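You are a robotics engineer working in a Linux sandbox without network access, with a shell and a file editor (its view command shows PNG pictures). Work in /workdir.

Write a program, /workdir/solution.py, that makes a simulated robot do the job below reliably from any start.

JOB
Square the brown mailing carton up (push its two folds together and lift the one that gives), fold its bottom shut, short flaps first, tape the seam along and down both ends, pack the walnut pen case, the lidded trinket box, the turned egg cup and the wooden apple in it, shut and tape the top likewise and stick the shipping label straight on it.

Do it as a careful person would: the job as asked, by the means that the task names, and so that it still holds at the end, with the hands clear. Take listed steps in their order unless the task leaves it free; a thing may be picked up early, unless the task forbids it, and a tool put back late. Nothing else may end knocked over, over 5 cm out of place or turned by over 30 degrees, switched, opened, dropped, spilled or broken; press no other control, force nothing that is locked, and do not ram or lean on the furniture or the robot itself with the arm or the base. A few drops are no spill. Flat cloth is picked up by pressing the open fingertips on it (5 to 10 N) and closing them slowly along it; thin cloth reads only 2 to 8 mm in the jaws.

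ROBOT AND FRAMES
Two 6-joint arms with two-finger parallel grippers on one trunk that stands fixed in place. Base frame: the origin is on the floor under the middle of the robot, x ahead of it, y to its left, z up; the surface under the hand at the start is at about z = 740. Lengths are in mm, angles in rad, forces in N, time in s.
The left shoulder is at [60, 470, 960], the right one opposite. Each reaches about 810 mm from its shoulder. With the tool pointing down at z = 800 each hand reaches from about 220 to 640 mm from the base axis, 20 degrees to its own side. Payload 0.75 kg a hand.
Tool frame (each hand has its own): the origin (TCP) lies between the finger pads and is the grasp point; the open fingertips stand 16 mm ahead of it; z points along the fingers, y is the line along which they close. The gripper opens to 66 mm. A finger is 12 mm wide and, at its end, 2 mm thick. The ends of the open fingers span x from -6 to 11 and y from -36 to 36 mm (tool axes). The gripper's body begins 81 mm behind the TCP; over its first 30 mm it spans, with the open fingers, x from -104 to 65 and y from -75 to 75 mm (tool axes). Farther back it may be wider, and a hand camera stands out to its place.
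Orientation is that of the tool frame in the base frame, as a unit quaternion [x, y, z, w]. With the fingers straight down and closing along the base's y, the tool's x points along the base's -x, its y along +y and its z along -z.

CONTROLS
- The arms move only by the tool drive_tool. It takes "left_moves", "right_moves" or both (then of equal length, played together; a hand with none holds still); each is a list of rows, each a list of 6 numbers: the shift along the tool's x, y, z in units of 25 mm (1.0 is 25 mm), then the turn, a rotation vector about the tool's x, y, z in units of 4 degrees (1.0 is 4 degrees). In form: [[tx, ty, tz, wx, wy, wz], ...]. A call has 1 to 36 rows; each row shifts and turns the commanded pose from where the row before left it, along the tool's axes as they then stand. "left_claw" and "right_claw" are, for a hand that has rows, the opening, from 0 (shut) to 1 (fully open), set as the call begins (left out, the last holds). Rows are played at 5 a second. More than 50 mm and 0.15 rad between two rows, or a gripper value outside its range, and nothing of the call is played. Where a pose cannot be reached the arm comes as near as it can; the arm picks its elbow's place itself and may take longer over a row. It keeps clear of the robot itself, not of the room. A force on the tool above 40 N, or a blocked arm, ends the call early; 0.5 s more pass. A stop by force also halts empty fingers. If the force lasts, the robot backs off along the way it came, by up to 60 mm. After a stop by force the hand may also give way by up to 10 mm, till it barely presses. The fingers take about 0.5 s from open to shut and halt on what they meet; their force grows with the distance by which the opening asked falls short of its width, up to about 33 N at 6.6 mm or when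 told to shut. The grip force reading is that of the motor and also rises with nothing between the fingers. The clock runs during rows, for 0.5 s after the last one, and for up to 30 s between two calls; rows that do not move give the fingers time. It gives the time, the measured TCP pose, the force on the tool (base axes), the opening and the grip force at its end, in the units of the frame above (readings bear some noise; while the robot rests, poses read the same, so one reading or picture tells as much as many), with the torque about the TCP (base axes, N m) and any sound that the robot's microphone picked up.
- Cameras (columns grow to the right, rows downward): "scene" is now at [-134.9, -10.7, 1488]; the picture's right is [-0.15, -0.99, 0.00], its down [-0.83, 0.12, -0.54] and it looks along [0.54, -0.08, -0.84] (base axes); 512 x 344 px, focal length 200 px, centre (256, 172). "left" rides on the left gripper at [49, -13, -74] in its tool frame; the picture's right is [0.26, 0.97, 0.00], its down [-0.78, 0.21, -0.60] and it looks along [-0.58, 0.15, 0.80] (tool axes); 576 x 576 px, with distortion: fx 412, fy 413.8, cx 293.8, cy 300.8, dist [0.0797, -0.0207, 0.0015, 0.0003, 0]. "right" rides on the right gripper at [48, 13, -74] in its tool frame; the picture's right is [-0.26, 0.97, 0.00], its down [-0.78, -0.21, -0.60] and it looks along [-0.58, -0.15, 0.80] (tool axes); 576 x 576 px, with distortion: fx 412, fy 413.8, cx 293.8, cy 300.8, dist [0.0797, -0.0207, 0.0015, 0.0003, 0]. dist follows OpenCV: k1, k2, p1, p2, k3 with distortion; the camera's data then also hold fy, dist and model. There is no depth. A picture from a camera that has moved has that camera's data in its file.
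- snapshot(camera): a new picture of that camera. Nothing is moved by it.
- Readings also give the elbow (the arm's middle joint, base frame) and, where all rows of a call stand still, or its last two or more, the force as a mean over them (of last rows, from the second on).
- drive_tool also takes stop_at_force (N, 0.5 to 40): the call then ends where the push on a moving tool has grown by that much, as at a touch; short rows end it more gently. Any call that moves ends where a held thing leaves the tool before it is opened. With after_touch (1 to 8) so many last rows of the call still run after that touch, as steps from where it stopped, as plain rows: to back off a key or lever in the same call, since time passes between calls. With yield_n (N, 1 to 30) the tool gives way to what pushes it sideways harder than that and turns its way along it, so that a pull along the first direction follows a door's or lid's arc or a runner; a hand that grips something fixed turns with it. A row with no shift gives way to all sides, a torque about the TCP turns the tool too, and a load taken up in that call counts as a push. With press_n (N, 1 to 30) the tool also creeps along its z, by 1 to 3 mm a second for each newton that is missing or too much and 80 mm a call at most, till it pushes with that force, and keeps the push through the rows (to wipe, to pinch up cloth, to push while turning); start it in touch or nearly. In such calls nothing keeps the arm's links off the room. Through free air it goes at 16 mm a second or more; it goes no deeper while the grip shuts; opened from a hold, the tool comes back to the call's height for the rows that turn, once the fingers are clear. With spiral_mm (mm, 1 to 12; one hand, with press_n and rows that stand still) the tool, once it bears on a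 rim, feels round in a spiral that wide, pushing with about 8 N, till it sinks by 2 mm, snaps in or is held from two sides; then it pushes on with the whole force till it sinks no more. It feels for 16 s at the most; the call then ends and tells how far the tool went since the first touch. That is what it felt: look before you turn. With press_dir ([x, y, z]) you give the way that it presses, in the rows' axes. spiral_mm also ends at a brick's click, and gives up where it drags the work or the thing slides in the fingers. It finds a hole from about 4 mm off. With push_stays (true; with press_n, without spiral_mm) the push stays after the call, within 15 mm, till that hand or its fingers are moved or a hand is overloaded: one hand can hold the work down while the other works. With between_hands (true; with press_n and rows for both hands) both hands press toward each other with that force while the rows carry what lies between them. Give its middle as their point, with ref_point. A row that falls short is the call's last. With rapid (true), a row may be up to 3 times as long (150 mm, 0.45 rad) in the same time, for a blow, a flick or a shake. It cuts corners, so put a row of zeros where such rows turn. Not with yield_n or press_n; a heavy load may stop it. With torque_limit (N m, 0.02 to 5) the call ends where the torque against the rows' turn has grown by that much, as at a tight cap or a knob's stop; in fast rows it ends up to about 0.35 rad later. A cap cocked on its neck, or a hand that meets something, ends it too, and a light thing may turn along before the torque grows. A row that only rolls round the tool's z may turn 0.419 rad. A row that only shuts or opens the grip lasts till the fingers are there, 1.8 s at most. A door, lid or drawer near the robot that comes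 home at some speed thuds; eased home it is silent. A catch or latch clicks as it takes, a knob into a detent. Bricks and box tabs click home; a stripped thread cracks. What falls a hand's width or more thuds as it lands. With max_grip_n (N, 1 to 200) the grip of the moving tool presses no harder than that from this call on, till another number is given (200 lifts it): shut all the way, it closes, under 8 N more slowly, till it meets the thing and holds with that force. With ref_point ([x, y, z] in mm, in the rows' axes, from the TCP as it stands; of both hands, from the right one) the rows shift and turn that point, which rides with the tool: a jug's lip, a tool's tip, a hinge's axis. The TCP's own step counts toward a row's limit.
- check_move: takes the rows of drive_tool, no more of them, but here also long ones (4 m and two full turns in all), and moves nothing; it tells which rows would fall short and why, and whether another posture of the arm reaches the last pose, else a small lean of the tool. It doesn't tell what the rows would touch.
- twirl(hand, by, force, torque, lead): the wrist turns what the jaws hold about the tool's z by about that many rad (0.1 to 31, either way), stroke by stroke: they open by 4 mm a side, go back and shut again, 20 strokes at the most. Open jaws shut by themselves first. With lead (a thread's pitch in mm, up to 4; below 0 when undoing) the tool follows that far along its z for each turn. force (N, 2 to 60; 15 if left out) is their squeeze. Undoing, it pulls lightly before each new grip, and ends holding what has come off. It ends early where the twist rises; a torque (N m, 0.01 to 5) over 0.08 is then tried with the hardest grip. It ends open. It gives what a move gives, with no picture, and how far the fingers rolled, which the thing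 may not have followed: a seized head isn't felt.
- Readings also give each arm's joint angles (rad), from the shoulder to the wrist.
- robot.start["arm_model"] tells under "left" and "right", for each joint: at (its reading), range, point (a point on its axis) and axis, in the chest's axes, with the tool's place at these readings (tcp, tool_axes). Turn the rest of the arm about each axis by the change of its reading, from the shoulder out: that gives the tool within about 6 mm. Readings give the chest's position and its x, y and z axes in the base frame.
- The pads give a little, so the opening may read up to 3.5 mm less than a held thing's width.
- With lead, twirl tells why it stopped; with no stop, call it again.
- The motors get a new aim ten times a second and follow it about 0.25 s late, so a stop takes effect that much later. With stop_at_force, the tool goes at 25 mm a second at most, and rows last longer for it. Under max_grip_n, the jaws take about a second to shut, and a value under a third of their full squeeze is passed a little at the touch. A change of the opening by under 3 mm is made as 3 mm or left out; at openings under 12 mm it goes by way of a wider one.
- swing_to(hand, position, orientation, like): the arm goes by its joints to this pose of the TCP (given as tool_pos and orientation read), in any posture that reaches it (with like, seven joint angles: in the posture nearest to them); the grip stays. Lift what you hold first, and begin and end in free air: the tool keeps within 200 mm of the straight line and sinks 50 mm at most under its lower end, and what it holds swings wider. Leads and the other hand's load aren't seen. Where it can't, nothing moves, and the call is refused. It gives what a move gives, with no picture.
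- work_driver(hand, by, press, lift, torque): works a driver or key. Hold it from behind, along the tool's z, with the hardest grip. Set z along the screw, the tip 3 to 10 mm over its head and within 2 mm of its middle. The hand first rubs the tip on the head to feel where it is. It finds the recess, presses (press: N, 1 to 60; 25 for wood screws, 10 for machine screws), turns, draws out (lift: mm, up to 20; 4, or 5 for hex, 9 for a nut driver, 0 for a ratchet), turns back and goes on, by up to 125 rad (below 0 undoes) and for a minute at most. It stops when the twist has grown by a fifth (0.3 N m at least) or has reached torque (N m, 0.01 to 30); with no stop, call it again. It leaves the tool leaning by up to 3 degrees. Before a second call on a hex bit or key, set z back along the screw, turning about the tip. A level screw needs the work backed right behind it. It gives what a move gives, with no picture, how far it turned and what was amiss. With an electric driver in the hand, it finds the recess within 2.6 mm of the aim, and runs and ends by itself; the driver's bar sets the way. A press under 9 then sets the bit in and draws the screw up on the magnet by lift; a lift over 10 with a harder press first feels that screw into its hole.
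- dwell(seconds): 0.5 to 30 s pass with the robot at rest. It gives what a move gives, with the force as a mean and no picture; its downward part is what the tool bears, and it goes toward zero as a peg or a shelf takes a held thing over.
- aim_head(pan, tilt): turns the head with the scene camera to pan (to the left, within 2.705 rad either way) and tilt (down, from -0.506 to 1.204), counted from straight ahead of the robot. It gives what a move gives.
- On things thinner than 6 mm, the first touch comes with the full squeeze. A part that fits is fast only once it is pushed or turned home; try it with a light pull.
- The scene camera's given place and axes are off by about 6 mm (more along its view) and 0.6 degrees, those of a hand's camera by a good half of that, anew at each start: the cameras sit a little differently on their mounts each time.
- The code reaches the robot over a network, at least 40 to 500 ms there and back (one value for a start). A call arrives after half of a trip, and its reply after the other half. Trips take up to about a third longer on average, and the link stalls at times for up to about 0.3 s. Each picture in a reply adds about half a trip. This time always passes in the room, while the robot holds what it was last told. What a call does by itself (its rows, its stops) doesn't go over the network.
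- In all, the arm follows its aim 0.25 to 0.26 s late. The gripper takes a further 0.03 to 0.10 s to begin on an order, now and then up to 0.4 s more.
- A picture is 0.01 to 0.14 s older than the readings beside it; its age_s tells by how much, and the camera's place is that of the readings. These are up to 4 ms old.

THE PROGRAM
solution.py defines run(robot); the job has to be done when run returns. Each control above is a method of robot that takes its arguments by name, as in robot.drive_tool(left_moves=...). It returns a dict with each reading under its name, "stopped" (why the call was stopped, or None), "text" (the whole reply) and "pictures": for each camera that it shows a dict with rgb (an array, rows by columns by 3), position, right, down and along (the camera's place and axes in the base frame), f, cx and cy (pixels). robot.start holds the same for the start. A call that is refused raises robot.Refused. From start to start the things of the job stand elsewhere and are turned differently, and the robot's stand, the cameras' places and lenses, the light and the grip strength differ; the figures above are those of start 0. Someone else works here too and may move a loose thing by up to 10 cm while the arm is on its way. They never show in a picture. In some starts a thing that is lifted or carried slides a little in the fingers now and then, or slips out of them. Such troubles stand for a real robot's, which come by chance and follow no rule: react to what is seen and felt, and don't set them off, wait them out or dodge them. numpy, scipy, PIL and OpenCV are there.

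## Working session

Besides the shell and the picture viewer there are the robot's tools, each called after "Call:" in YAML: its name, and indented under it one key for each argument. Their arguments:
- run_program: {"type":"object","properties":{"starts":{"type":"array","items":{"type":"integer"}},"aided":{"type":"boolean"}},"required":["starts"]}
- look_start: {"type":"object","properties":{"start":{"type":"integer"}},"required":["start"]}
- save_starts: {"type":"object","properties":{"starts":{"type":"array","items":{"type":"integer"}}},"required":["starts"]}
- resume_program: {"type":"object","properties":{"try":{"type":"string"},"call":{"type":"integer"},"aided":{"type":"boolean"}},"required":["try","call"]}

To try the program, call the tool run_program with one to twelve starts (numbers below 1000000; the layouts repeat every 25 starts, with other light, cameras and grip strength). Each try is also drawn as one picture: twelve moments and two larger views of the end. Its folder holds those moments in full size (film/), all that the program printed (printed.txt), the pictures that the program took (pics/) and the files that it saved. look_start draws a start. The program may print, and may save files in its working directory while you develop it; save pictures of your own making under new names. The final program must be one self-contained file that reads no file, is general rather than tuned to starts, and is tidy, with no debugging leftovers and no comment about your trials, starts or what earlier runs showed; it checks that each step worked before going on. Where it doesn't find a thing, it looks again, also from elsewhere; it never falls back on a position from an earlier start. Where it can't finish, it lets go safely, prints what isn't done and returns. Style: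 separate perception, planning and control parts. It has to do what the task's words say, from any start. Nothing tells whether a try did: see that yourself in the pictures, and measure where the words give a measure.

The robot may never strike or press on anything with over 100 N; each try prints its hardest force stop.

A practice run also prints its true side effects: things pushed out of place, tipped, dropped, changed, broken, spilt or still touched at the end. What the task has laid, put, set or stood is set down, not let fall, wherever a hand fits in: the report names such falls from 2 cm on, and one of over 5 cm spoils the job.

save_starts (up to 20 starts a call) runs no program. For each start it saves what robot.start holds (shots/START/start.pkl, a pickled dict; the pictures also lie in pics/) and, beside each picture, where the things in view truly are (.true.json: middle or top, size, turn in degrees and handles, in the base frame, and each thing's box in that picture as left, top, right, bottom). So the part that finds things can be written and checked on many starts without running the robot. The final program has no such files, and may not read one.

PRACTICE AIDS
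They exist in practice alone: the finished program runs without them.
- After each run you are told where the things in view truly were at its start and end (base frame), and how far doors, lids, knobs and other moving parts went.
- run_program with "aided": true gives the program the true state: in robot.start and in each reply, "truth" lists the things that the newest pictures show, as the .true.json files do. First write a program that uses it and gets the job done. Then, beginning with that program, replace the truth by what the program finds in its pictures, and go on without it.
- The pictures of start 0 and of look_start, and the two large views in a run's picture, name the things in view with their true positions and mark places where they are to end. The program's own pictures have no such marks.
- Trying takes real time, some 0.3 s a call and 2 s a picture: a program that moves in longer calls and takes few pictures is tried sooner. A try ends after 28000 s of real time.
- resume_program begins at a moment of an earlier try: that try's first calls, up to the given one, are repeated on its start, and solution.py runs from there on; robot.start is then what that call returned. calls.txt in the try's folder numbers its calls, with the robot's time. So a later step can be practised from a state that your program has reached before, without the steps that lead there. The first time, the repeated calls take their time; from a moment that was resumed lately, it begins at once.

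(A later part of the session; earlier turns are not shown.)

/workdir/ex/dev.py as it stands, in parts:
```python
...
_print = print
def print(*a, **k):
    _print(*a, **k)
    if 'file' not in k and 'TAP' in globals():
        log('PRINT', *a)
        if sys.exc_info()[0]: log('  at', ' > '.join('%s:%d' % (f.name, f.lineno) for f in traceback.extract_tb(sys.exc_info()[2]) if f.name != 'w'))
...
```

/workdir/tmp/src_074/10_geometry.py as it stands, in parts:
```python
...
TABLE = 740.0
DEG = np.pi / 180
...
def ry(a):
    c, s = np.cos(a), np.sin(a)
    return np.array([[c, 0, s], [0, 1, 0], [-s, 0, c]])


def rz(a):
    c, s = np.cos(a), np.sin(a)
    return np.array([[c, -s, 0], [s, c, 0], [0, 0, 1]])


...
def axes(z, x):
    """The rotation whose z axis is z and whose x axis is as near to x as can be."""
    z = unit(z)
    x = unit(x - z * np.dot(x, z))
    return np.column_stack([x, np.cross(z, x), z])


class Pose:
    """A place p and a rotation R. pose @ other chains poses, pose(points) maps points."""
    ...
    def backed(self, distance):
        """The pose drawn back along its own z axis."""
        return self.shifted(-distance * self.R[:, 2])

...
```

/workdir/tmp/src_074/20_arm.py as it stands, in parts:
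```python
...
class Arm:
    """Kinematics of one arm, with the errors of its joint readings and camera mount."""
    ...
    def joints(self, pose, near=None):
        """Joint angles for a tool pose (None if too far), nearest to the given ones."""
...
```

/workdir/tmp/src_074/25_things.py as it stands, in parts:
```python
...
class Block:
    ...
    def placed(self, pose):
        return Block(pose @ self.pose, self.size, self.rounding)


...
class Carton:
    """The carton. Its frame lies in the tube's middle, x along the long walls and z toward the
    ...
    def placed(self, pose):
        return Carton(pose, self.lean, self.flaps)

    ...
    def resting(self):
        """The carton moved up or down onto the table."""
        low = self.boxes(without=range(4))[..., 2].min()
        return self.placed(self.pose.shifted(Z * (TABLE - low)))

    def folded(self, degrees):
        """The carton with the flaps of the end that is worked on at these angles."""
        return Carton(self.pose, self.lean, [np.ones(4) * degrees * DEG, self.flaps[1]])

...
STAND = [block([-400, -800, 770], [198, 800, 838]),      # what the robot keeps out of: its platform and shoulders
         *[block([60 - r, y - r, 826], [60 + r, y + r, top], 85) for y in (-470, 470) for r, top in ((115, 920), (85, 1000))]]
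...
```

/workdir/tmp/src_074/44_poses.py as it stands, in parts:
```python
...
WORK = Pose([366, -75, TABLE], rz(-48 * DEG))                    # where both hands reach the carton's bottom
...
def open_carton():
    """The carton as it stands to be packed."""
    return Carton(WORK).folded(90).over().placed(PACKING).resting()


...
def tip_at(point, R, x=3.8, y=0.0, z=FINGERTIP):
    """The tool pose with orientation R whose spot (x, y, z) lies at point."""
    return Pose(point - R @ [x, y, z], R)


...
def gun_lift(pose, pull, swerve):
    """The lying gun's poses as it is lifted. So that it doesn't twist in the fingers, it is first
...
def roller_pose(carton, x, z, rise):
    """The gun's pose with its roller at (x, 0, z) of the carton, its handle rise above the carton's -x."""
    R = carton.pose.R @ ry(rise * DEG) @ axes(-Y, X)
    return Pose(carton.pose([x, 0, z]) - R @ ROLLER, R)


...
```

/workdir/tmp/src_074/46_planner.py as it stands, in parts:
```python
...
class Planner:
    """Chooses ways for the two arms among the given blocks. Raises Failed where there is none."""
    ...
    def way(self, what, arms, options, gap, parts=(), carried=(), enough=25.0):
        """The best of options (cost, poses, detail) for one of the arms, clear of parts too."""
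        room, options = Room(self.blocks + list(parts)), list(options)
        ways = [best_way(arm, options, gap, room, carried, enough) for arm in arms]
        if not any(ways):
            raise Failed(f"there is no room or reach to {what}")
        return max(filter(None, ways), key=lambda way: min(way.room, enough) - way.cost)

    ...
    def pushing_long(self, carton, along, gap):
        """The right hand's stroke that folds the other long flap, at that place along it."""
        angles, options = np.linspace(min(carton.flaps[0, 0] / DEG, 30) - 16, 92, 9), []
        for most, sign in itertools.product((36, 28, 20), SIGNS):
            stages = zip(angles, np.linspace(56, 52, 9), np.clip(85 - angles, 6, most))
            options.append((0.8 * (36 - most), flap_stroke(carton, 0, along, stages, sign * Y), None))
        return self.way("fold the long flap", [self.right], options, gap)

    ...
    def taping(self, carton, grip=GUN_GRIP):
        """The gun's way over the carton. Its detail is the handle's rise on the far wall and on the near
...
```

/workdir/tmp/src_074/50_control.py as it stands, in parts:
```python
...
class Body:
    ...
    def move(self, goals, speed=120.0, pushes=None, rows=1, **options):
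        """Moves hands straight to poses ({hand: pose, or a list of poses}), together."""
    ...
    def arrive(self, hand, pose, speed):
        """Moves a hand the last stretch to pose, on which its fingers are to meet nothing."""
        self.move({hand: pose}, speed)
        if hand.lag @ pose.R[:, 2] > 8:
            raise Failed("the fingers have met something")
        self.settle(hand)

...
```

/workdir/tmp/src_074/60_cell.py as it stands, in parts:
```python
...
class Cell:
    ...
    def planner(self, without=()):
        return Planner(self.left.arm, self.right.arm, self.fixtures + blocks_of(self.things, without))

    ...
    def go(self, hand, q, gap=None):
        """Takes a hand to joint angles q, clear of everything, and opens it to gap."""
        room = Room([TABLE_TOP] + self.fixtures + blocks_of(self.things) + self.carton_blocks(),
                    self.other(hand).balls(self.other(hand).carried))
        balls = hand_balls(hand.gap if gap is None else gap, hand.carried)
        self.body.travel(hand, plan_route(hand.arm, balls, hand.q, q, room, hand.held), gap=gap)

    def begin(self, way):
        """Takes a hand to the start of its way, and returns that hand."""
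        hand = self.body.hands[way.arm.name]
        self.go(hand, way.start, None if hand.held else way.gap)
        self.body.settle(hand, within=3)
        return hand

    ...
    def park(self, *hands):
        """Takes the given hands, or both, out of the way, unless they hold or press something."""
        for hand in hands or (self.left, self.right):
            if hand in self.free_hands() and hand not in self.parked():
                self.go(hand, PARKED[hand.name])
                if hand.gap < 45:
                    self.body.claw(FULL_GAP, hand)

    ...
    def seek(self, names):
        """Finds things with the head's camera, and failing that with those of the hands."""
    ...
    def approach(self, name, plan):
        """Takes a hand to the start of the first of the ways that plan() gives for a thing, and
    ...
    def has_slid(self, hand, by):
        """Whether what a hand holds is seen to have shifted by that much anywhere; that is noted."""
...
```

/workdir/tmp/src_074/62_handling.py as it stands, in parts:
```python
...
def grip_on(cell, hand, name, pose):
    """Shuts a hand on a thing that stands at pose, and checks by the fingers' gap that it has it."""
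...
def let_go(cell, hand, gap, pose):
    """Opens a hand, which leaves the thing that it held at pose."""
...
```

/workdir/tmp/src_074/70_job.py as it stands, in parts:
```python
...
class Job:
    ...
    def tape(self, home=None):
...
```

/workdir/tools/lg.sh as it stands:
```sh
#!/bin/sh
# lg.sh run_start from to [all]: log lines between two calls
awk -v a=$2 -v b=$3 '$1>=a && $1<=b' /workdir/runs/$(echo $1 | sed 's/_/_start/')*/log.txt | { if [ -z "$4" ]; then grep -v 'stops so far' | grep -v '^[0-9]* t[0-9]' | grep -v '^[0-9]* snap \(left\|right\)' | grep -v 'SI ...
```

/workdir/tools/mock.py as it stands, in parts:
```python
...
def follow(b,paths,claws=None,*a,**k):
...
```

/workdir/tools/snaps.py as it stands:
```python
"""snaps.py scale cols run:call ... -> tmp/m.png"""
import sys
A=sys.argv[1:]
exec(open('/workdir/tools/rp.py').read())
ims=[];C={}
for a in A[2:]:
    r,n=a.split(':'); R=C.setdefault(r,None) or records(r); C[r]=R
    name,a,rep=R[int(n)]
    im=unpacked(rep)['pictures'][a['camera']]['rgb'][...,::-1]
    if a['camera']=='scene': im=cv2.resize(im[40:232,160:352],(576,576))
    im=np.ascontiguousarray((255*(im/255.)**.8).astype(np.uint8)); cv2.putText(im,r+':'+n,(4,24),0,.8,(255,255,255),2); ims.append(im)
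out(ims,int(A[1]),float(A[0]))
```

```bash
cd /workdir && cat > tmp/s1.py <<'E'
exec(open('/workdir/tools/rp.py').read())
import time
P=Planner(Arm('left'),Arm('right'),STAND)
t=time.time()
for yaw in (-48,-56,-64,-72,-80):
  _print('yaw',yaw)
  for y in (-60,-85,-110,-135,-160):
    row=''
    for x in (388,410,430,450,470):
        c=open_carton().placed(Pose([x,y,TABLE],rz(yaw*DEG))).resting().folded(90)
        s=''
        try:
            w=P.taping(c); s+='%d/%d r%2d'%(*w.detail[:2],w.room)
            for f in (P.holding_aside,P.holding_shut,lambda c:P.pushing_long(c.folded(np.array([40,88,40,88])),68,44)):
                try: s+=' %2d'%f(c).room
                except Failed: s+=' --'
        except Failed: s='-'
        row+=s.ljust(22)
    _print(y,row)
_print(time.time()-t)
E
python3 tmp/s1.py; sed -n '/^class Way/,$p' src/42_routes.py
```

```text
yaw -48
class Way:
    """Poses that an arm's tool is to pass with the fingers gap apart. start holds the joint
    angles for the first one. room is the least distance (mm) on the way from an obstacle, from
    the end of the arm's reach, or between the gripper's body and the table."""

    def __init__(self, arm, poses, gap, balls, room, cost=0.0, detail=None):
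        self.arm, self.poses, self.gap, self.cost, self.detail = arm, poses, gap, cost, detail
        self.start, self.room, self.balls, chosen = None, -1000.0, [], None
        first = arm.joints(poses[0])
        for penalty in () if first is None else (0, 12):
            path = [other_wrist(first) if penalty else first]
            while len(path) < len(poses) and path[-1] is not None:
                path.append(arm.joints(poses[len(path)], path[-1]))
            if path[-1] is None:
                return
            if len(path) < 2 or np.abs(np.diff(path, axis=0)).max() < 1.3:
                spare = min(200 * min(min(arm.spare(q), abs(q[4]) - 0.15) for q in path), 60)
                if min(spare, 25) - penalty > min(self.room, 25):
                    chosen, self.start, self.room = path, path[0], spare
            if self.room > 13:
                break
        if self.room > 0:
            self.balls = [arm_balls(arm, q, balls) for q in chosen]
            body = np.concatenate([each[FINGERS:FINGERS + len(BODY_BALLS)] for each in self.balls])
            self.room = min(self.room, room.clearance(np.concatenate(self.balls)),
                            np.min(body[:, 2] - body[:, 3]) - TABLE)

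    def __getitem__(self, index):
        return self.poses[index]

    @property
    def merit(self):
        """A measure by which to compare ways; those with the wrist bent backward lose a little."""
        return min(self.room, 15) - self.cost - 4 * (self.start[4] < 0)


def best_way(arm, options, gap, room, carried=(), enough=25.0):
    """Of options (cost, poses, detail), the way with the most room for its cost, or None."""
    best, top, balls = None, -np.inf, hand_balls(gap, carried)
    for cost, poses, detail in options:
        if enough - cost > top:
            way = Way(arm, poses, gap, balls, room, cost, detail)
            if way.room > 0 and min(way.room, enough) - cost > top:
                best, top = way, min(way.room, enough) - cost
    return bestTraceback (most recent call last):
  File "/workdir/tmp/s1.py", line 13, in <module>
    w=P.taping(c); s+='%d/%d r%2d'%(*w.detail[:2],w.room)
  File "/workdir/solution.py", line 1541, in taping
    return self.way("tape the seam", [self.right], sorted(options, key=lambda option: option[0]), GUN.width,
           ~~~~~~~~^^^^^^^^^^^^^^^^^^^^^^^^^^^^^^^^^^^^^^^^^^^^^^^^^^^^^^^^^^^^^^^^^^^^^^^^^^^^^^^^^^^^^^^^^
                    carried=GUN.blocks_at(grip.inverse()), enough=12)
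                    ^^^^^^^^^^^^^^^^^^^^^^^^^^^^^^^^^^^^^^^^^^^^^^^^^
  File "/workdir/solution.py", line 3136, in w
    after(r, time.process_time() - t, *a, **k); return r
    ~~~~~^^^^^^^^^^^^^^^^^^^^^^^^^^^^^^^^^^^^^
  File "/workdir/solution.py", line 3167, in <lambda>
    wrap_(Planner, 'way', lambda r, t, p, what, *a, **k: where().count('ways:') or not what or log('WAY', what, r if isinstance(r, Failed) else 'room %.0f cost %.0f %s' % (r.room, r.cost, r.arm.name)))
                                                                                               ~~~^^^^^^^^^^^^^^^^^^^^^^^^^^^^^^^^^^^^^^^^^^^^^^^^^^^^^^^^^^^^^^^^^^^^^^^^^^^^^^^^^^^^^^^^^^^^^^^^^^^^^^
  File "/workdir/solution.py", line 3088, in log
    print(TAP.n, *a, file=LOGF, flush=True)
          ^^^
NameError: name 'TAP' is not defined. Did you mean: 'Tap'?
```

```bash
cd /workdir && cat > tools/pure.py <<'E'
"""exec this for the pure source"""
import glob
exec(compile(''.join(open(f).read() for f in sorted(glob.glob('/workdir/src/*.py'))),'/workdir/solution.py','exec'))
_print=print
E
sed -i "1s/.*/exec(open('\/workdir\/tools\/pure.py').read())/" tmp/s1.py; python3 tmp/s1.py; cat ex/dev.py
```

```text
yaw -48
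-60 148/37 r17 55 60 29   148/37 r17 42 60 33   148/37 r17 20 59 38   148/37 r17 -- 57 43   148/37 r18 -- 48 49   
-85 148/37 r17 42 60 24   148/37 r17 18 59 29   148/37 r17 -- 57 34   148/37 r17 -- 51 39   148/37 r18 -- 32 46   
-110 148/37 r17 17 57 21   148/37 r17 -- 56 26   148/37 r17 -- 50 32   148/37 r17 -- 35 37   148/37 r18 -- 11 44   
-135 148/37 r17 -- 47 20   148/37 r17 -- 36 26   148/37 r17 -- 22 31   148/37 r17 -- -- 37   148/37 r18 -- -- 43   
-160 148/37 r17 -- 16 22   148/37 r17 -- -- 27   148/37 r17 -- -- 33   148/37 r17 -- -- 28   148/37 r18 -- -- 32   
yaw -56
-60 148/37 r17 29 59 37   148/37 r17 -- 57 37   148/37 r17 -- 49 39   148/33 r 7 -- 28 42   148/33 r18 -- 28 46   
-85 148/37 r17 -- 57 29   148/37 r17 -- 51 30   148/37 r17 -- 32 33   148/33 r 7 -- 28 36   148/33 r18 -- -- 40   
-110 148/37 r17 -- 53 23   148/37 r17 -- 34 24   148/37 r17 -- 25 27   148/33 r 7 -- -- 30   148/33 r18 -- -- 35   
-135 148/37 r17 -- 35 56   148/37 r17 -- 20 19   148/37 r17 -- -- 22   148/33 r 7 -- -- 27   148/33 r18 -- -- 32   
-160 148/37 r17 -- 12 53   148/37 r17 -- -- 56   148/37 r17 -- -- 20   148/33 r 7 -- -- 25   148/33 r18 -- -- 30   
yaw -64
-60 148/37 r17 -- 50 52   148/37 r17 -- 28 49   148/33 r 9 -- 36 43   148/37 r17 -- 10 37   148/37 r13 -- -- 31   
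-85 148/37 r17 -- 32 44   148/37 r17 -- 35 41   148/33 r12 -- 10 35   148/18 r 5 -- -- 29   148/18 r 5 -- -- 46   
-110 148/37 r17 -- 34 36   148/37 r17 --  4 32   148/33 r12 -- -- 26   148/18 r 5 -- -- 37   148/18 r 5 -- -- 39   
-135 148/37 r17 -- -- 28   148/37 r17 -- -- 29   148/33 r12 -- -- 29   148/18 r 5 -- -- 30   148/18 r 5 -- -- 32   
-160 148/37 r17 -- -- 23   148/37 r17 -- -- 22   148/33 r12 -- -- 22   148/18 r 5 -- -- 24   148/18 r 5 -- -- 27   
yaw -72
-60 -                     -                     -                     -                     -                     
-85 148/37 r 3 -- 21 60   -                     -                     -                     -                     
-110 148/33 r 8 -- -- 60   148/18 r 1 -- -- 56   148/33 r16 -- -- 53   148/33 r12 -- -- 52   148/37 r18 -- -- 48   
-135 148/33 r 8 -- -- 51   148/18 r 5 -- -- 47   148/18 r 5 -- -- 45   148/18 r 5 -- -- 43   148/18 r 5 -- -- 39   
-160 148/33 r 8 -- -- 43   148/18 r 5 -- -- 39   148/18 r 5 -- -- 36   148/18 r 5 -- -- 35   148/18 r 5 -- -- 30   
yaw -80
-60 -                     -                     -                     -                     -                     
-85 -                     -                     -                     -                     -                     
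-110 -                     -                     -                     -                     -                     
-135 148/37 r11 -- -- 60   148/37 r12 -- -- 60   148/37 r 6 -- -- 60   148/37 r 0 -- -- 60   -                     
-160 148/18 r 5 -- -- 60   148/18 r 5 -- -- 60   148/18 r 5 -- -- 60   148/18 r 0 -- -- 57   148/33 r12 -- -- 55   
8.427026987075806


# ---------------------------------------------------------------- development harness
import pickle, os, sys, json, time, glob, traceback
np.set_printoptions(precision=1, suppress=True, linewidth=220)
DEV = dict(src=None, call=0, stop=None, last=None, quiet=False)
class _P(pickle.Pickler):
    def persistent_id(s, o):
        if isinstance(o, Tap): return 'TAP'
        return o.__name__ if isinstance(o, type) and globals().get(o.__name__) is o else None
class _U(pickle.Unpickler):
    def persistent_load(s, n): return globals()[n]
def dump(o, path):
    with open(path, 'wb') as f: _P(f).dump(o)
def undump(path): return _U(open(path, 'rb')).load()
def rundir(k):
    a, _, b = str(k).partition('_'); return glob.glob('/workdir/runs/%03d_start%s' % (int(a), b or '*'))[0]
def chain(k):
    """[(folder, first own call, last call used)] from the oldest on"""
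    out, upto = [], 10 ** 9
    while k is not None:
        d = rundir(k); m = json.load(open(d + '/parent.json')); out.insert(0, (d, m['call'], upto)); k, upto = m['src'], min(upto, m['call'])
    return out
def records(k):
    R = {}
    for d, a, b in chain(k):
        with open(d + '/rec.pkl', 'rb') as f:
            while True:
                try: r = pickle.load(f)
                except Exception: break
                if r[0] <= b: R[r[0]] = r[1:]
    return R
def packed(rep):
    rep = dict(rep)
    if rep.get('pictures'): rep['pictures'] = {k: dict(p, rgb=cv2.imencode('.png', np.asarray(p['rgb']), [cv2.IMWRITE_PNG_COMPRESSION, 1])[1]) for k, p in rep['pictures'].items()}
    return rep
def unpacked(rep):
    rep = dict(rep)
    if rep.get('pictures'): rep['pictures'] = {k: dict(p, rgb=cv2.imdecode(p['rgb'], 1)) for k, p in rep['pictures'].items()}
    return rep
class Ended(BaseException): pass
LOGF = None
def log(*a):
    global LOGF
    if DEV['quiet']: return
    LOGF = LOGF or open('log.txt', 'w')
    print(TAP.n, *a, file=LOGF, flush=True)
class Tap:
    def __init__(s, robot, rec):
        s.r, s.rec, s.n, s.T, s.t, s.W = robot, rec, 0, {}, 0, Pose(); s.Refused = robot.Refused
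        s.start = unpacked(rec[0][2]) if rec else robot.start; s.f = open('rec.pkl', 'wb'); s.note(s.start); s.warned = 0
        if not rec: pickle.dump((0, 'start', {}, packed(s.start)), s.f)
    def note(s, rep):
        s.t = rep.get('time', s.t)
        for t in rep.get('truth') or []: s.T[t['name'].replace('brown mailing carton', 'c').strip()] = dict(t, n=s.n)
    def __getattr__(s, k):
        if k.startswith('__'): raise AttributeError(k)
        def f(**a):
            if s.n < DEV['call']:
                s.n += 1; name, args, rep = s.rec[s.n]
                same = name == k and set(args) == set(a) and all(np.shape(a[x]) == np.shape(args[x]) and (isinstance(a[x], str) or np.allclose(a[x], args[x], atol=.02)) for x in a)
                if not same:
                    print('REPLAY DIVERGES at', s.n, name, k); raise Ended
                if isinstance(rep, str): raise s.Refused(rep)
                rep = unpacked(rep)
            else:
                if DEV['stop'] and s.n >= DEV['stop']: raise Ended
                try: rep = getattr(s.r, k)(**a)
                except s.Refused as e:
                    s.n += DEV.get('refused_counts', 1); log('REFUSED', k, e); pickle.dump((s.n, k, a, str(e)), s.f); raise
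                s.n += 1; pickle.dump((s.n, k, a, packed(rep)), s.f); s.f.flush()
            s.note(rep)
            if rep.get('stopped'): log('STOP', rep['stopped'])
            elif k != 'snapshot':
                for l in rep.get('text', '').split('\n'):
                    if l and 'joints allow' not in l and 'stops so far' not in l and not l.startswith(('time', 'left_', 'right_', 'chest', 'head pan')): log('TEXT', l[:160])
            else: log('snap', a['camera'], angles())
            return rep
        return f
def angles():
    return ' '.join('%s=%.0f' % (''.join(w[0] for w in k.split()[1:]), t['now']) for k, t in sorted(TAP.T.items()) if 'now' in t and k[:2] == 'c ' and t['n'] == TAP.n)
def where():
    f, out = sys._getframe(2), []
    while f and len(out) < 2:
        if f.f_code.co_name not in ('follow', 'move', 'press', 'w', 'travel', 'go', 'alone', '<listcomp>', '<dictcomp>', '<genexpr>', '<lambda>'): out.append('%s:%d' % (f.f_code.co_name, f.f_lineno))
        f = f.f_back
    return '<'.join(out)
def wrap_(cls, name, after):
    old = getattr(cls, name) if cls else globals()[name]
    def w(*a, **k):
        t = time.process_time()
        try: r = old(*a, **k)
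        except Failed as e:
            after(e, time.process_time() - t, *a, **k); raise
        after(r, time.process_time() - t, *a, **k); return r
    setattr(cls, name, w) if cls else globals().__setitem__(name, w)
def _follow(r, t, b, paths, *a, **k):
    log('t%.0f' % TAP.t, where(), *['| %s %s lag %s F %s push %s gap %.1f' % (h.name[0], h.pose(h.point), h.lag, np.round(h.force).astype(int), h.push, h.gap) for h in paths])
TRUE = {'tape gun': 'red tape gun', 'label': 'shipping label', 'trinket box': 'lidded trinket box', 'apple': 'wooden apple', 'pen case': 'walnut pen case', 'egg cup': 'turned egg cup'}
def _sight(r, t, c, name, view, *a, **k):
    T = TAP.T.get(TRUE[name]); P = c.things.get(name); e = ''
    if T and P and r is True:
        Q = TAP.W @ Pose(T['centre'], rz((T['yaw'] + 90 * (name == 'label')) * DEG)); s = THINGS[name].symmetry
        e = 'err %s %.1f age %d' % ((P.p - Q.p)[:2], wrap(P.yaw - Q.yaw, s) / DEG if s else 0, TAP.n - T['n'])
    log('SIGHT', name, view.hand, r, P and P.p[:2], P and round(P.yaw / DEG), e, '%.1fs' % t)
def carton_error(c):
    mine = np.array([b.pose.p for b in c.blocks()[::3]]); e = []
    for k in ('c', 'c right wall', 'c back wall', 'c left wall'):
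        T = TAP.T.get(k)
        if T and T['n'] >= TAP.n - 3:
            d = mine - TAP.W(T['centre']); e.append(d[np.linalg.norm(d, axis=1).argmin()])
    T = TAP.T.get('c')
    return 'err %s spread %.1f yaw %.1f' % (np.mean(e, 0), np.abs(e - np.mean(e, 0)).max(), wrap(c.pose.yaw - TAP.W.yaw - T['yaw'] * DEG, np.pi) / DEG) if e and T else ''
def _track(r, t, c, *h, **k):
    if isinstance(r, Failed): return log('TRACK FAILED', where())
    log('TRACK', where(), r.pose.p, 'yaw %.1f lean %.1f' % (r.pose.yaw / DEG, r.lean / DEG), np.round(r.flaps[0] / DEG), carton_error(r), '%.1fs' % t)
def _cal(r, t, c):
    if isinstance(r, Failed): return
    T = TAP.T.get('c')
    if T: TAP.W = c.carton.place @ on_table(*T['centre'][:2], T['yaw'] * DEG).inverse()
    log('CAL', c.carton.place.p, c.carton.pose.yaw / DEG, 'W', TAP.W([400, -150, 740]) - [400, -150, 740], TAP.W.yaw / DEG, c.eyes.head_error.p, c.table.tolist(), '%.1fs' % t)
    for h in c.body.hands.values(): log('CAL', h.name, h.arm.errors[:6] / DEG, h.arm.errors[6:9])
wrap_(Body, 'follow', _follow); wrap_(Cell, 'sight', _sight); wrap_(Cell, 'track', _track); wrap_(Cell, 'calibrate', _cal)
wrap_(None, 'calibrate', lambda r, t, *a: log('CALMISS', np.round(r[1], 1).tolist()))
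wrap_(None, 'plan_workplace', lambda r, t, *a: log('WORKPLACE', r if isinstance(r, Failed) else ([(p.p[:2], round(p.yaw / DEG)) for p in r[0]], r[2]), '%.1fs' % t))
wrap_(Planner, 'way', lambda r, t, p, what, *a, **k: where().count('ways:') or not what or log('WAY', what, r if isinstance(r, Failed) else 'room %.0f cost %.0f %s' % (r.room, r.cost, r.arm.name)))
wrap_(Planner, 'moving', lambda r, t, *a, **k: log('MOVING', r and [(w.arm.name, round(w.room), w.detail.p[:2], round(np.arccos(-w[1].R[2, 2]) / DEG)) for w in r], '%.1fs' % t))
wrap_(None, 'is_gone', lambda r, t, *a: log('GONE', r))
wrap_(None, 'smooth_label', lambda r, t, c: log('LABEL', r, c.label and (c.carton.pose.inverse() @ c.label).p, c.label and (c.label.yaw - c.carton.pose.yaw) / DEG))
wrap_(None, 'fit_held', lambda r, t, v, l, tool, held, *a: log('HELD', r and (r.p - held.p, turn_vector(r.R @ held.R.T) / DEG), '%.1fs' % t))
_print = print
def print(*a, **k):
    _print(*a, **k)
    if 'file' not in k and 'TAP' in globals():
        log('PRINT', *a)
        if sys.exc_info()[0]: log('  at', ' > '.join('%s:%d' % (f.name, f.lineno) for f in traceback.extract_tb(sys.exc_info()[2]) if f.name != 'w'))
def run(robot):
    global TAP, JOB
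    rec = records(DEV['src']) if DEV['src'] else None
    json.dump(dict(src=DEV['src'], call=DEV['call']), open('parent.json', 'w'))
    TAP = Tap(robot, rec); first = 0
    cks = sorted((int(f.split('_')[-1][:-4]), f) for d, a, b in (chain(DEV['src']) if rec else []) for f in glob.glob(d + '/ck_*.pkl') if a <= int(f.split('_')[-1][:-4]) <= min(b, DEV.get('frm', DEV['call'])))
    if cks:
        TAP.n = cks[-1][0]; what, JOB, TAP.T, TAP.W, TAP.t = undump(cks[-1][1]); first = [w for w, _ in JOB.steps()].index(what)
        new = Job(TAP)
        for get in (lambda j: j, lambda j: j.cell, lambda j: j.cell.body, lambda j: j.cell.left, lambda j: j.cell.right, lambda j: j.cell.eyes):
            for k, v in vars(get(new)).items(): vars(get(JOB)).setdefault(k, v)
    else: JOB = Job(TAP)
    steps = JOB.steps()
    try:
        for i in range(first, len(steps)):
            what, step = steps[i]
            if TAP.n >= DEV['call']: dump((what, JOB, TAP.T, TAP.W, TAP.t), 'ck_%02d_%04d.pkl' % (i, TAP.n))
            log('STEP', i, what, 't%.0f' % TAP.t)
            if not JOB.do(what, step):
                print('Not done from', what, 'call', TAP.n); return
            if what == DEV['last']: break
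    except Ended: pass
    print('ended at call', TAP.n)
_recover = Job.recover
def recover(job, *a):
    DEV['tries'] = DEV.get('tries', 0) - 1
    print('failed at call', TAP.n)
    if DEV['tries'] < 0: raise Ended
    return _recover(job, *a)
Job.recover = recover
```

```bash
cd /workdir && tools/lg.sh 074_8 1310 1324 snap; python3 tools/snaps.py 0.7 2 74_8:1320 74_8:1323 74_8:1315 74_8:1314 2>&1 | tail -3
```

```text
1316 snap scene 
1317 snap left 
1318 snap right 
1320 snap left btf=90 bw=89 ftf=90 ltf=90 lw=91 rtf=90 rw=91
1323 snap right btf=90 bw=89 ftf=90 ltf=90 lw=91 rtf=90 rw=91
    im=unpacked(rep)['pictures'][a['camera']]['rgb'][...,::-1]
                                 ~^^^^^^^^^^
KeyError: 'camera'
```

```bash
cd /workdir && tools/lg.sh 074_6 915 945 snap | head; python3 tools/snaps.py 0.7 3 74_8:1320 74_8:1323 74_8:1316 2>&1 | tail -3
```

```text
920 snap scene rw=92
921 snap left 
929 snap scene 
930 snap left 
931 snap right 
933 snap left btf=90 bw=88 ftf=90 ltf=90 lw=92 rtf=90 rw=92
937 snap right btf=90 bw=88 ftf=90 ltf=90 lw=92 rtf=90 rw=92
939 snap scene 
940 snap left 
941 snap right 
```

View /workdir/tmp/m.png

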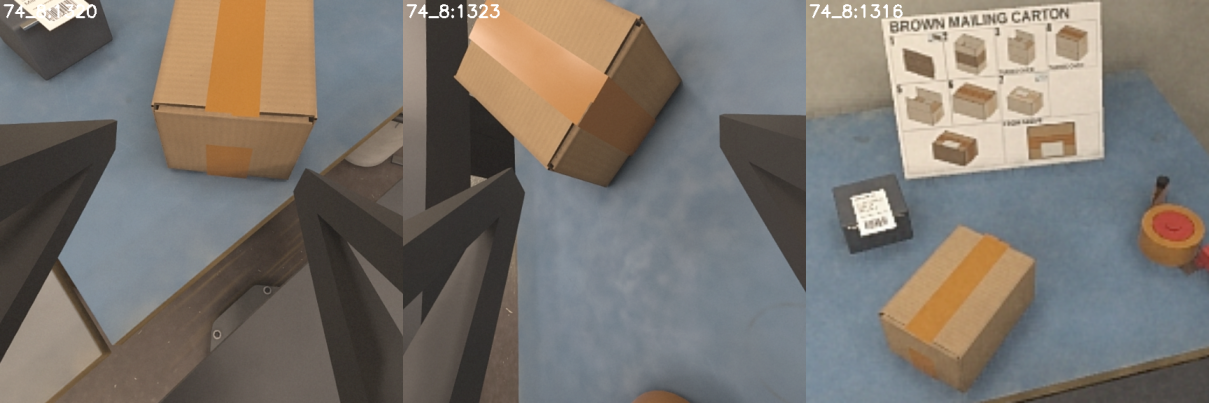

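```bash
cd /workdir
cat tools/go.sh; cat > ex/x3.py <<'E'

def pry_trials(job):
    cell = job.cell; body, hand = cell.body, cell.right
    virt = Carton(WORK).resting()
    for z, x, t in ((13, -40, 0), (5, -48, 0), (5, -36, 25), (12, -36, 45), (22, -40, 0)):
        grip = tip_at(np.array([x, -17, z]), ry(-t * DEG) @ axes(-Z, X))
        cell.park(); cell.seek(['tape gun']); pose = cell.things['tape gun']
        def plan(pose):
            options = []
            for swerve, pull in itertools.product((0, 30, 60, 90), (0, 30, 60)):
                options.append((0.1 * (pull + swerve), [(pose @ grip).backed(110)] + [e @ grip for e in gun_lift(pose, pull, swerve)], pose))
            return cell.planner(['tape gun']).way('take', [hand.arm], options, 50, enough=15)
        try:
            _, (way,) = cell.approach('tape gun', lambda: [plan(cell.things['tape gun'])])
            test = cell.planner().way('test', [hand.arm], [(0, [roller_pose(virt, 60, 20, r) @ grip for r in (60, 15)], None)], 21)
        except Failed as e:
            print(z, x, t, e); continue
        body.arrive(hand, way[1], 45)
        grip_on(cell, hand, 'tape gun', way.detail); g0 = hand.gap
        hand.load = (5.0, hand.held[1]([25, 0, 29]))
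        body.move({hand: way[2:]}, 60)
        cell.begin(test); cell.has_slid(hand, 100)
        body.move({hand: test[1]}, 60)
        out = ['%.1f' % g0, '%.1f' % hand.gap]
        for f in (22, 19, 16, 14, 12, 10, 8.5, 7):
            body.follow({hand: [hand.q] * 8}, {hand: 0}, max_grip_n=f)
            out.append('%g:%.1f(%.0f)' % (f, hand.gap, body.reply['right_finger_force']))
            if hand.gap > g0 + 1.2: break
        print('GRIP', z, x, t, *out)
        body.follow({hand: [hand.q] * 4}, {hand: 0}, max_grip_n=200)
        body.move({hand: test[0]}, 60); cell.has_slid(hand, 100)
        cell.go(hand, hand.arm.joints(way[-1], way.start))
        body.move({hand: way[-2:1:-1]}, 60); hand.load = None
        body.move({hand: way[1]}, 40)
        let_go(cell, hand, way.gap, way.detail); body.move({hand: way[0]})
Job.steps = lambda job: [('look round', job.look_round), ('x', lambda: pry_trials(job))]
E
tools/go.sh "tries=0" ex/x3.py; cat tools/mock.py | head -80
```

```text
#!/bin/sh
# tools/go.sh "python for DEV" : builds solution.py with the harness
cd /workdir; cat src/*.py ex/dev.py > solution.py; echo "DEV.update($1)" >> solution.py; [ -n "$2" ] && cat $2 >> solution.py; python3 -m py_compile solution.py
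"""kinematic stand-in with perfect perception: mock.py [-v] layouts..  checks planning, rows and unplanned collisions"""
import sys,pickle,glob,time,traceback,os
exec(compile(''.join(open(f).read() for f in sorted(glob.glob('/workdir/src/*.py'))),'/workdir/solution.py','exec'))
np.set_printoptions(precision=1, suppress=True, linewidth=220)
V='-v' in sys.argv; L=pickle.load(open('/workdir/tmp/lay2.pkl','rb')); LAST=os.environ.get('LAST'); JIT=int(os.environ.get('JIT',0))
class Mock:
    class Refused(Exception): pass
    def __init__(s,lay):
        s.q=dict(lay['q']); s.gap={h:66. for h in HANDS}; s.A={h:Arm(h) for h in HANDS}; s.t=s.n=s.pics=0; s.start=s.rep(); s.cpu=time.process_time(); s.most=0
    def rep(s):
        r=dict(stopped=None,text='',time=s.t,heard='rip')
        for h in HANDS:
            P=s.A[h].tool(s.q[h]); r[h+'_tool_pos']=P.p; r[h+'_orientation']=Rotation.from_matrix(P.R).as_quat(); r[h+'_joint angles']=np.insert(s.q[h],2,0); r[h+'_finger_gap']=s.gap[h]; r[h+'_force']=-s.cell.body.hands[h].push if hasattr(s,'cell') else [0,0,0]
        return r
    def drive_tool(s,**a):
        n=set(); s.n+=1
        for h in HANDS:
            if h+'_moves' not in a: continue
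            assert 1<=len(a[h+'_moves'])<=36; n.add(len(a[h+'_moves'])); hand=s.cell.body.hands[h]; s.q[h]=hand.goal.copy()
            if hand.point.any() and abs(hand.push[2]+5.5)<1e-6 and s.cell.carton.pose.inverse()(hand.aim(hand.point))[0]<-112: s.q[h]=hand.arm.joints(hand.aim.shifted(-12*Z),hand.q)-hand.arm.offsets
            if h+'_claw' in a:
                s.gap[h]=a[h+'_claw']*66
                if s.gap[h]==0:
                    f=sys._getframe(1); names=[]
                    while f: names.append(f.f_code.co_name); name=f.f_locals.get('name') if f.f_code.co_name=='grip_on' else locals().get('name'); f=f.f_back
                    if 'claw' in names: s.gap[h]=THINGS[name].width-1 if 'grip_on' in names else 0 if 'take_label' in names else 3
            for r in a[h+'_moves']: assert np.linalg.norm(r[:3])<=2 and np.linalg.norm(r[3:])*4*DEG<=.15
        assert len(n)==1; s.t+=.2*n.pop()+.5
        f=sys._getframe(1); names=[]
        while f: names.append(f.f_code.co_name); f=f.f_back
        return dict(s.rep(),heard='snap') if 'cut' in names and '<genexpr>' in names else s.rep()
    def swing_to(s,hand,position,orientation,like): s.q[hand]=np.delete(like,2); s.t+=3; s.n+=1; return s.rep()
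    def aim_head(s,**k): return s.rep()
    def dwell(s,**k): return s.rep()
def where():
    f,out=sys._getframe(2),[]
    while f and len(out)<2:
        if f.f_code.co_name not in('follow','move','press','travel','go','alone','trace','<lambda>','<dictcomp>'): out.append('%s:%d'%(f.f_code.co_name,f.f_lineno))
        f=f.f_back
    return '<'.join(out)
where2=lambda:' '.join(f.name for f in traceback.extract_stack())
find_on_table=lambda v,l,s,g=None,*a:g if s<4 else None
_follow=Body.follow; SEEN=set()
def follow(b,paths,claws=None,*a,**k):
    cell=b.robot.cell; n=max(map(len,paths.values())); w=where()
    for i in range(0,n,2):
        B={h:arm_balls(h.arm,paths[h][min(i,len(paths[h])-1)] if h in paths else h.q,hand_balls((claws or {}).get(h,h.gap) or h.gap,h.carried)) for h in b.hands.values()}
        hits=[('arms',ball_gap(*B.values())+4)]
        for h in paths:
            hits+=[(h.name+' '+nm,Room(THINGS[nm].blocks_at(p)).clearance(B[h])+3) for nm,p in cell.things.items() if not(nm=='label' and 'take_label' in w+where2() or nm=='pen case' and 'rake' in w)]+[(h.name+' fixture',Room(cell.fixtures).clearance(B[h])+3),(h.name+' limit',100*(h.arm.spare(paths[h][min(i,len(paths[h])-1)])+.01))]
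        for nm,c in hits:
            if c<0 and (nm,w) not in SEEN: SEEN.add((nm,w)); print('   HIT',nm,round(c),w)
    if b.right in paths and b.right.held and b.right.held[0]=='tape gun' and 'begin' in w+'begin'*('lay_gun' in w and sys._getframe(1).f_code.co_name=='travel'):
        gz=max(abs(b.right.arm.tool(q).R[2,2]) for q in paths[b.right])
        if V or gz>.66: print('   gz %.2f'%gz,len(paths[b.right]),w)
    return _follow(b,paths,claws,*a,**k)
Body.follow=follow
def calibrate_(c):
    body=c.body; lay=body.robot.lay; flat=lay['F']
    body.follow({hand: joint_path(hand.arm, [hand.q, PARKED[name]]) for name, hand in body.hands.items()})
    if JIT:
        for h in body.hands.values(): h.arm.errors=np.clip(RNG.normal(size=12),-1.8,1.8)*ERROR_SPREAD
    c.carton,c.table=lying_carton(flat,FLAT_LEAN),lay['table']
def sight(c,name,view,anywhere=False):
    c.things.setdefault(name,c.body.robot.lay['T'][name]); return True
def track(c,*h,**k):
    c.body.robot.pics+=1+len(h)+len(c.parked()); return c.carton
Cell.calibrate,Cell.sight,Cell.track=calibrate_,sight,track
def view(e,h=None): e.body.robot.pics+=1; return 1
Cell.has_slid=lambda *a:False; Eyes.view=view; taped_share=lambda *a:1
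if os.path.exists('/workdir/tools/mock_more.py'): exec(open('/workdir/tools/mock_more.py').read())
_mv=Planner.moving
def mv(p,*a,**k):
    t=time.process_time(); r=_mv(p,*a,**k)
    if V: print('   moving',r and [(w.arm.name, round(w.room), w.detail.p[:2].round().tolist(), round(np.arccos(-w[1].R[2, 2]) / DEG)) for w in r], '%.1fs' % (time.process_time()-t))
    return r
Planner.moving=mv
_rk=Planner.raking
def rk(p,*a):
    r=_rk(p,*a)
```

Call:
run_program:
  starts: [6,17]
  aided: true

```text
start 6: the program ran to its end; ended at 390 s after 154 calls; force stops 0; side effects: none; picture: runs/075_start6/film.png
truly, at the start (base frame, mm): brown mailing carton middle [405.0, -150.0, 742.0], turned -90.0 degrees; walnut pen case middle [634.0, -157.0, 753.0], turned -132.0 degrees; brown mailing carton inside top [360.0, -150.0, 813.0], turned -90.0 degrees; lidded trinket box middle [290.0, 33.0, 761.0], turned 28.0 degrees; turned egg cup middle [325.0, 128.0, 761.0], turned 39.0 degrees; wooden apple middle [458.0, 154.0, 760.0], turned 101.0 degrees; shipping label middle [598.0, 80.0, 815.0], turned -90.0 degrees; brown mailing carton back top flap middle [491.0, -290.0, 751.0], turned to 0.0 degrees (shut 90.0, open 0.0); brown mailing carton back wall middle [405.0, -290.0, 751.0], turned to 178.0 degrees (shut 90.0, open 0.0); brown mailing carton back bottom flap middle [319.0, -290.0, 751.0], turned to 0.0 degrees (shut 90.0, open 0.0); brown mailing carton front top flap middle [491.0, -150.0, 742.0], turned to 0.0 degrees (shut 90.0, open 0.0); brown mailing carton left top flap middle [487.0, -115.0, 748.0], turned to 0.0 degrees (shut 90.0, open 0.0); brown mailing carton left wall middle [405.0, -115.0, 748.0], turned to 2.0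 degrees (shut 90.0, open 0.0); brown mailing carton front bottom flap middle [319.0, -150.0, 742.0], turned to 0.0 degrees (shut 90.0, open 0.0); brown mailing carton left bottom flap middle [323.0, -115.0, 748.0], turned to 0.0 degrees (shut 90.0, open 0.0); red tape gun middle [434.0, -526.0, 769.0], turned 10.0 degrees
truly, at the end (base frame, mm): brown mailing carton middle [405.0, -150.0, 742.0], turned -90.0 degrees; walnut pen case middle [634.0, -157.0, 753.0], turned -132.0 degrees; brown mailing carton inside top [360.0, -150.0, 813.0], turned -90.0 degrees; lidded trinket box middle [290.0, 33.0, 761.0], turned 28.0 degrees; turned egg cup middle [325.0, 128.0, 761.0], turned 39.0 degrees; wooden apple middle [458.0, 154.0, 760.0], turned 101.0 degrees; shipping label middle [598.0, 80.0, 815.0], turned -90.0 degrees; red tape gun middle [441.0, -514.0, 769.0], turned 13.0 degrees; brown mailing carton right bottom flap middle [322.0, -325.0, 744.0], turned to -0.0 degrees (shut 90.0, open 0.0); brown mailing carton right wall middle [405.0, -325.0, 744.0], turned to 2.0 degrees (shut 90.0, open 0.0); brown mailing carton back bottom flap middle [319.0, -290.0, 751.0], turned to 0.0 degrees (shut 90.0, open 0.0); brown mailing carton back wall middle [405.0, -290.0, 751.0], turned to 178.0 degrees (shut 90.0, open 0.0); brown mailing carton right top flap middle [487.0, -325.0, 744.0], turned to -0.0 degrees (shut 90.0, open 0.0); brown mailing carton back top flap middle [491.0, -290.0, 751.0], turned to 0.0 degrees (shut 90.0, open 0.0); brown mailing carton front bottom flap middle [319.0, -150.0, 742.0], turned to 0.0 degrees (shut 90.0, open 0.0)
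truly, parts that move: brown mailing carton back top flap turns from 90 (shut) to 0 (open) degrees: 0 at the start, 0 to 0 on the way, 0 at the end; brown mailing carton back wall turns from 90 (shut) to 0 (open) degrees: 178 at the start, 178 to 178 on the way, 178 at the end; brown mailing carton back bottom flap turns from 90 (shut) to 0 (open) degrees: 0 at the start, 0 to 0 on the way, 0 at the end; brown mailing carton front top flap turns from 90 (shut) to 0 (open) degrees: 0 at the start, 0 to 0 on the way, 0 at the end; brown mailing carton left top flap turns from 90 (shut) to 0 (open) degrees: 0 at the start, 0 to 0 on the way, 0 at the end; brown mailing carton left wall turns from 90 (shut) to 0 (open) degrees: 2 at the start, 2 to 2 on the way, 2 at the end; brown mailing carton front bottom flap turns from 90 (shut) to 0 (open) degrees: 0 at the start, 0 to 0 on the way, 0 at the end; brown mailing carton left bottom flap turns from 90 (shut) to 0 (open) degrees: 0 at the start, 0 to 0 on the way, 0 at the end
GRIP 13 -40 0 21.6 21.8 22:21.8(20) 19:21.8(20) 16:21.8(17) 14:21.8(16) 12:22.1(13) 10:22.4(11) 8.5:23.0(11)
GRIP 5 -48 0 21.6 21.6 22:21.8(20) 19:21.8(20) 16:21.8(16) 14:22.1(14) 12:22.1(14) 10:23.5(12)
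GRIP 5 -36 25 21.8 21.8 22:21.8(20) 19:21.8(20) 16:21.8(17) 14:21.8(17) 12:22.1(14) 10:22.7(13) 8.5:22.7(10) 7:23.0(7)
Trouble with the step 'x': a move was stopped (out of reach).
failed at call 154
ended at call 154

start 17: the program ran to its end; ended at 585 s after 221 calls; force stops 0; side effects: none; picture: runs/075_start17/film.png
truly, at the start (base frame, mm): brown mailing carton middle [425.0, -132.0, 742.0], turned -93.0 degrees; walnut pen case middle [590.0, -140.0, 753.0], turned 91.0 degrees; brown mailing carton inside top [380.0, -129.0, 813.0], turned -93.0 degrees; lidded trinket box middle [410.0, 57.0, 761.0], turned -61.0 degrees; turned egg cup middle [675.0, -163.0, 761.0], turned -79.0 degrees; wooden apple middle [311.0, 50.0, 760.0], turned -69.0 degrees; shipping label middle [618.0, 109.0, 815.0], turned -107.0 degrees; brown mailing carton back bottom flap middle [330.0, -266.0, 751.0], turned to 0.0 degrees (shut 90.0, open 0.0); brown mailing carton back wall middle [416.0, -272.0, 751.0], turned to 178.0 degrees (shut 90.0, open 0.0); brown mailing carton front bottom flap middle [339.0, -127.0, 742.0], turned to 0.0 degrees (shut 90.0, open 0.0); brown mailing carton left bottom flap middle [345.0, -92.0, 748.0], turned to 0.0 degrees (shut 90.0, open 0.0); brown mailing carton left wall middle [427.0, -97.0, 748.0], turned to 2.0 degrees (shut 90.0, open 0.0); brown mailing carton back top flap middle [502.0, -277.0, 751.0], turned to 0.0 degrees (shut 90.0, open 0.0); brown mailing carton front top flap middle [511.0, -137.0, 742.0], turned to 0.0 degrees (shut 90.0, open 0.0); brown mailing carton left top flap middle [509.0, -102.0, 748.0], turned to 0.0 degrees (shut 90.0, open 0.0)
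truly, at the end (base frame, mm): brown mailing carton middle [425.0, -132.0, 742.0], turned -93.0 degrees; walnut pen case middle [590.0, -140.0, 753.0], turned 91.0 degrees; brown mailing carton inside top [380.0, -129.0, 813.0], turned -93.0 degrees; lidded trinket box middle [410.0, 57.0, 761.0], turned -61.0 degrees; turned egg cup middle [675.0, -163.0, 761.0], turned -79.0 degrees; wooden apple middle [311.0, 50.0, 760.0], turned -69.0 degrees; shipping label middle [618.0, 109.0, 815.0], turned -107.0 degrees; red tape gun middle [510.0, -532.0, 769.0], turned 16.0 degrees; brown mailing carton back top flap middle [502.0, -277.0, 751.0], turned to 0.0 degrees (shut 90.0, open 0.0); brown mailing carton back wall middle [416.0, -272.0, 751.0], turned to 178.0 degrees (shut 90.0, open 0.0); brown mailing carton right bottom flap middle [332.0, -302.0, 744.0], turned to -0.0 degrees (shut 90.0, open 0.0); brown mailing carton back bottom flap middle [330.0, -266.0, 751.0], turned to 0.0 degrees (shut 90.0, open 0.0)
truly, parts that move: brown mailing carton back bottom flap turns from 90 (shut) to 0 (open) degrees: 0 at the start, 0 to 0 on the way, 0 at the end; brown mailing carton back wall turns from 90 (shut) to 0 (open) degrees: 178 at the start, 178 to 178 on the way, 178 at the end; brown mailing carton front bottom flap turns from 90 (shut) to 0 (open) degrees: 0 at the start, 0 to 0 on the way, 0 at the end; brown mailing carton left bottom flap turns from 90 (shut) to 0 (open) degrees: 0 at the start, 0 to 0 on the way, 0 at the end; brown mailing carton left wall turns from 90 (shut) to 0 (open) degrees: 2 at the start, 2 to 2 on the way, 2 at the end; brown mailing carton back top flap turns from 90 (shut) to 0 (open) degrees: 0 at the start, 0 to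 0 on the way, 0 at the end; brown mailing carton front top flap turns from 90 (shut) to 0 (open) degrees: 0 at the start, 0 to 0 on the way, 0 at the end; brown mailing carton left top flap turns from 90 (shut) to 0 (open) degrees: 0 at the start, 0 to 0 on the way, 0 at the end
GRIP 13 -40 0 21.7 21.7 22:21.7(20) 19:21.7(20) 16:21.7(16) 14:21.7(17) 12:22.0(13) 10:22.4(12) 8.5:23.6(10)
GRIP 5 -48 0 21.7 21.7 22:21.7(20) 19:21.7(20) 16:22.0(17) 14:22.4(15) 12:22.4(13) 10:22.4(11) 8.5:22.4(11) 7:24.3(10)
GRIP 5 -36 25 21.7 21.7 22:22.0(20) 19:22.0(20) 16:22.0(17) 14:22.0(17) 12:22.0(14) 10:22.8(10) 8.5:22.8(10) 7:23.6(9)
GRIP 12 -36 45 21.7 21.7 22:22.0(20) 19:22.0(21) 16:22.0(16) 14:22.0(16) 12:22.0(13) 10:22.4(11) 8.5:22.4(11) 7:25.1(8)
GRIP 22 -40 0 21.7 21.7 22:21.7(20) 19:21.7(21) 16:21.7(16) 14:21.7(17) 12:22.0(14) 10:23.2(11)
ended at call 221
```

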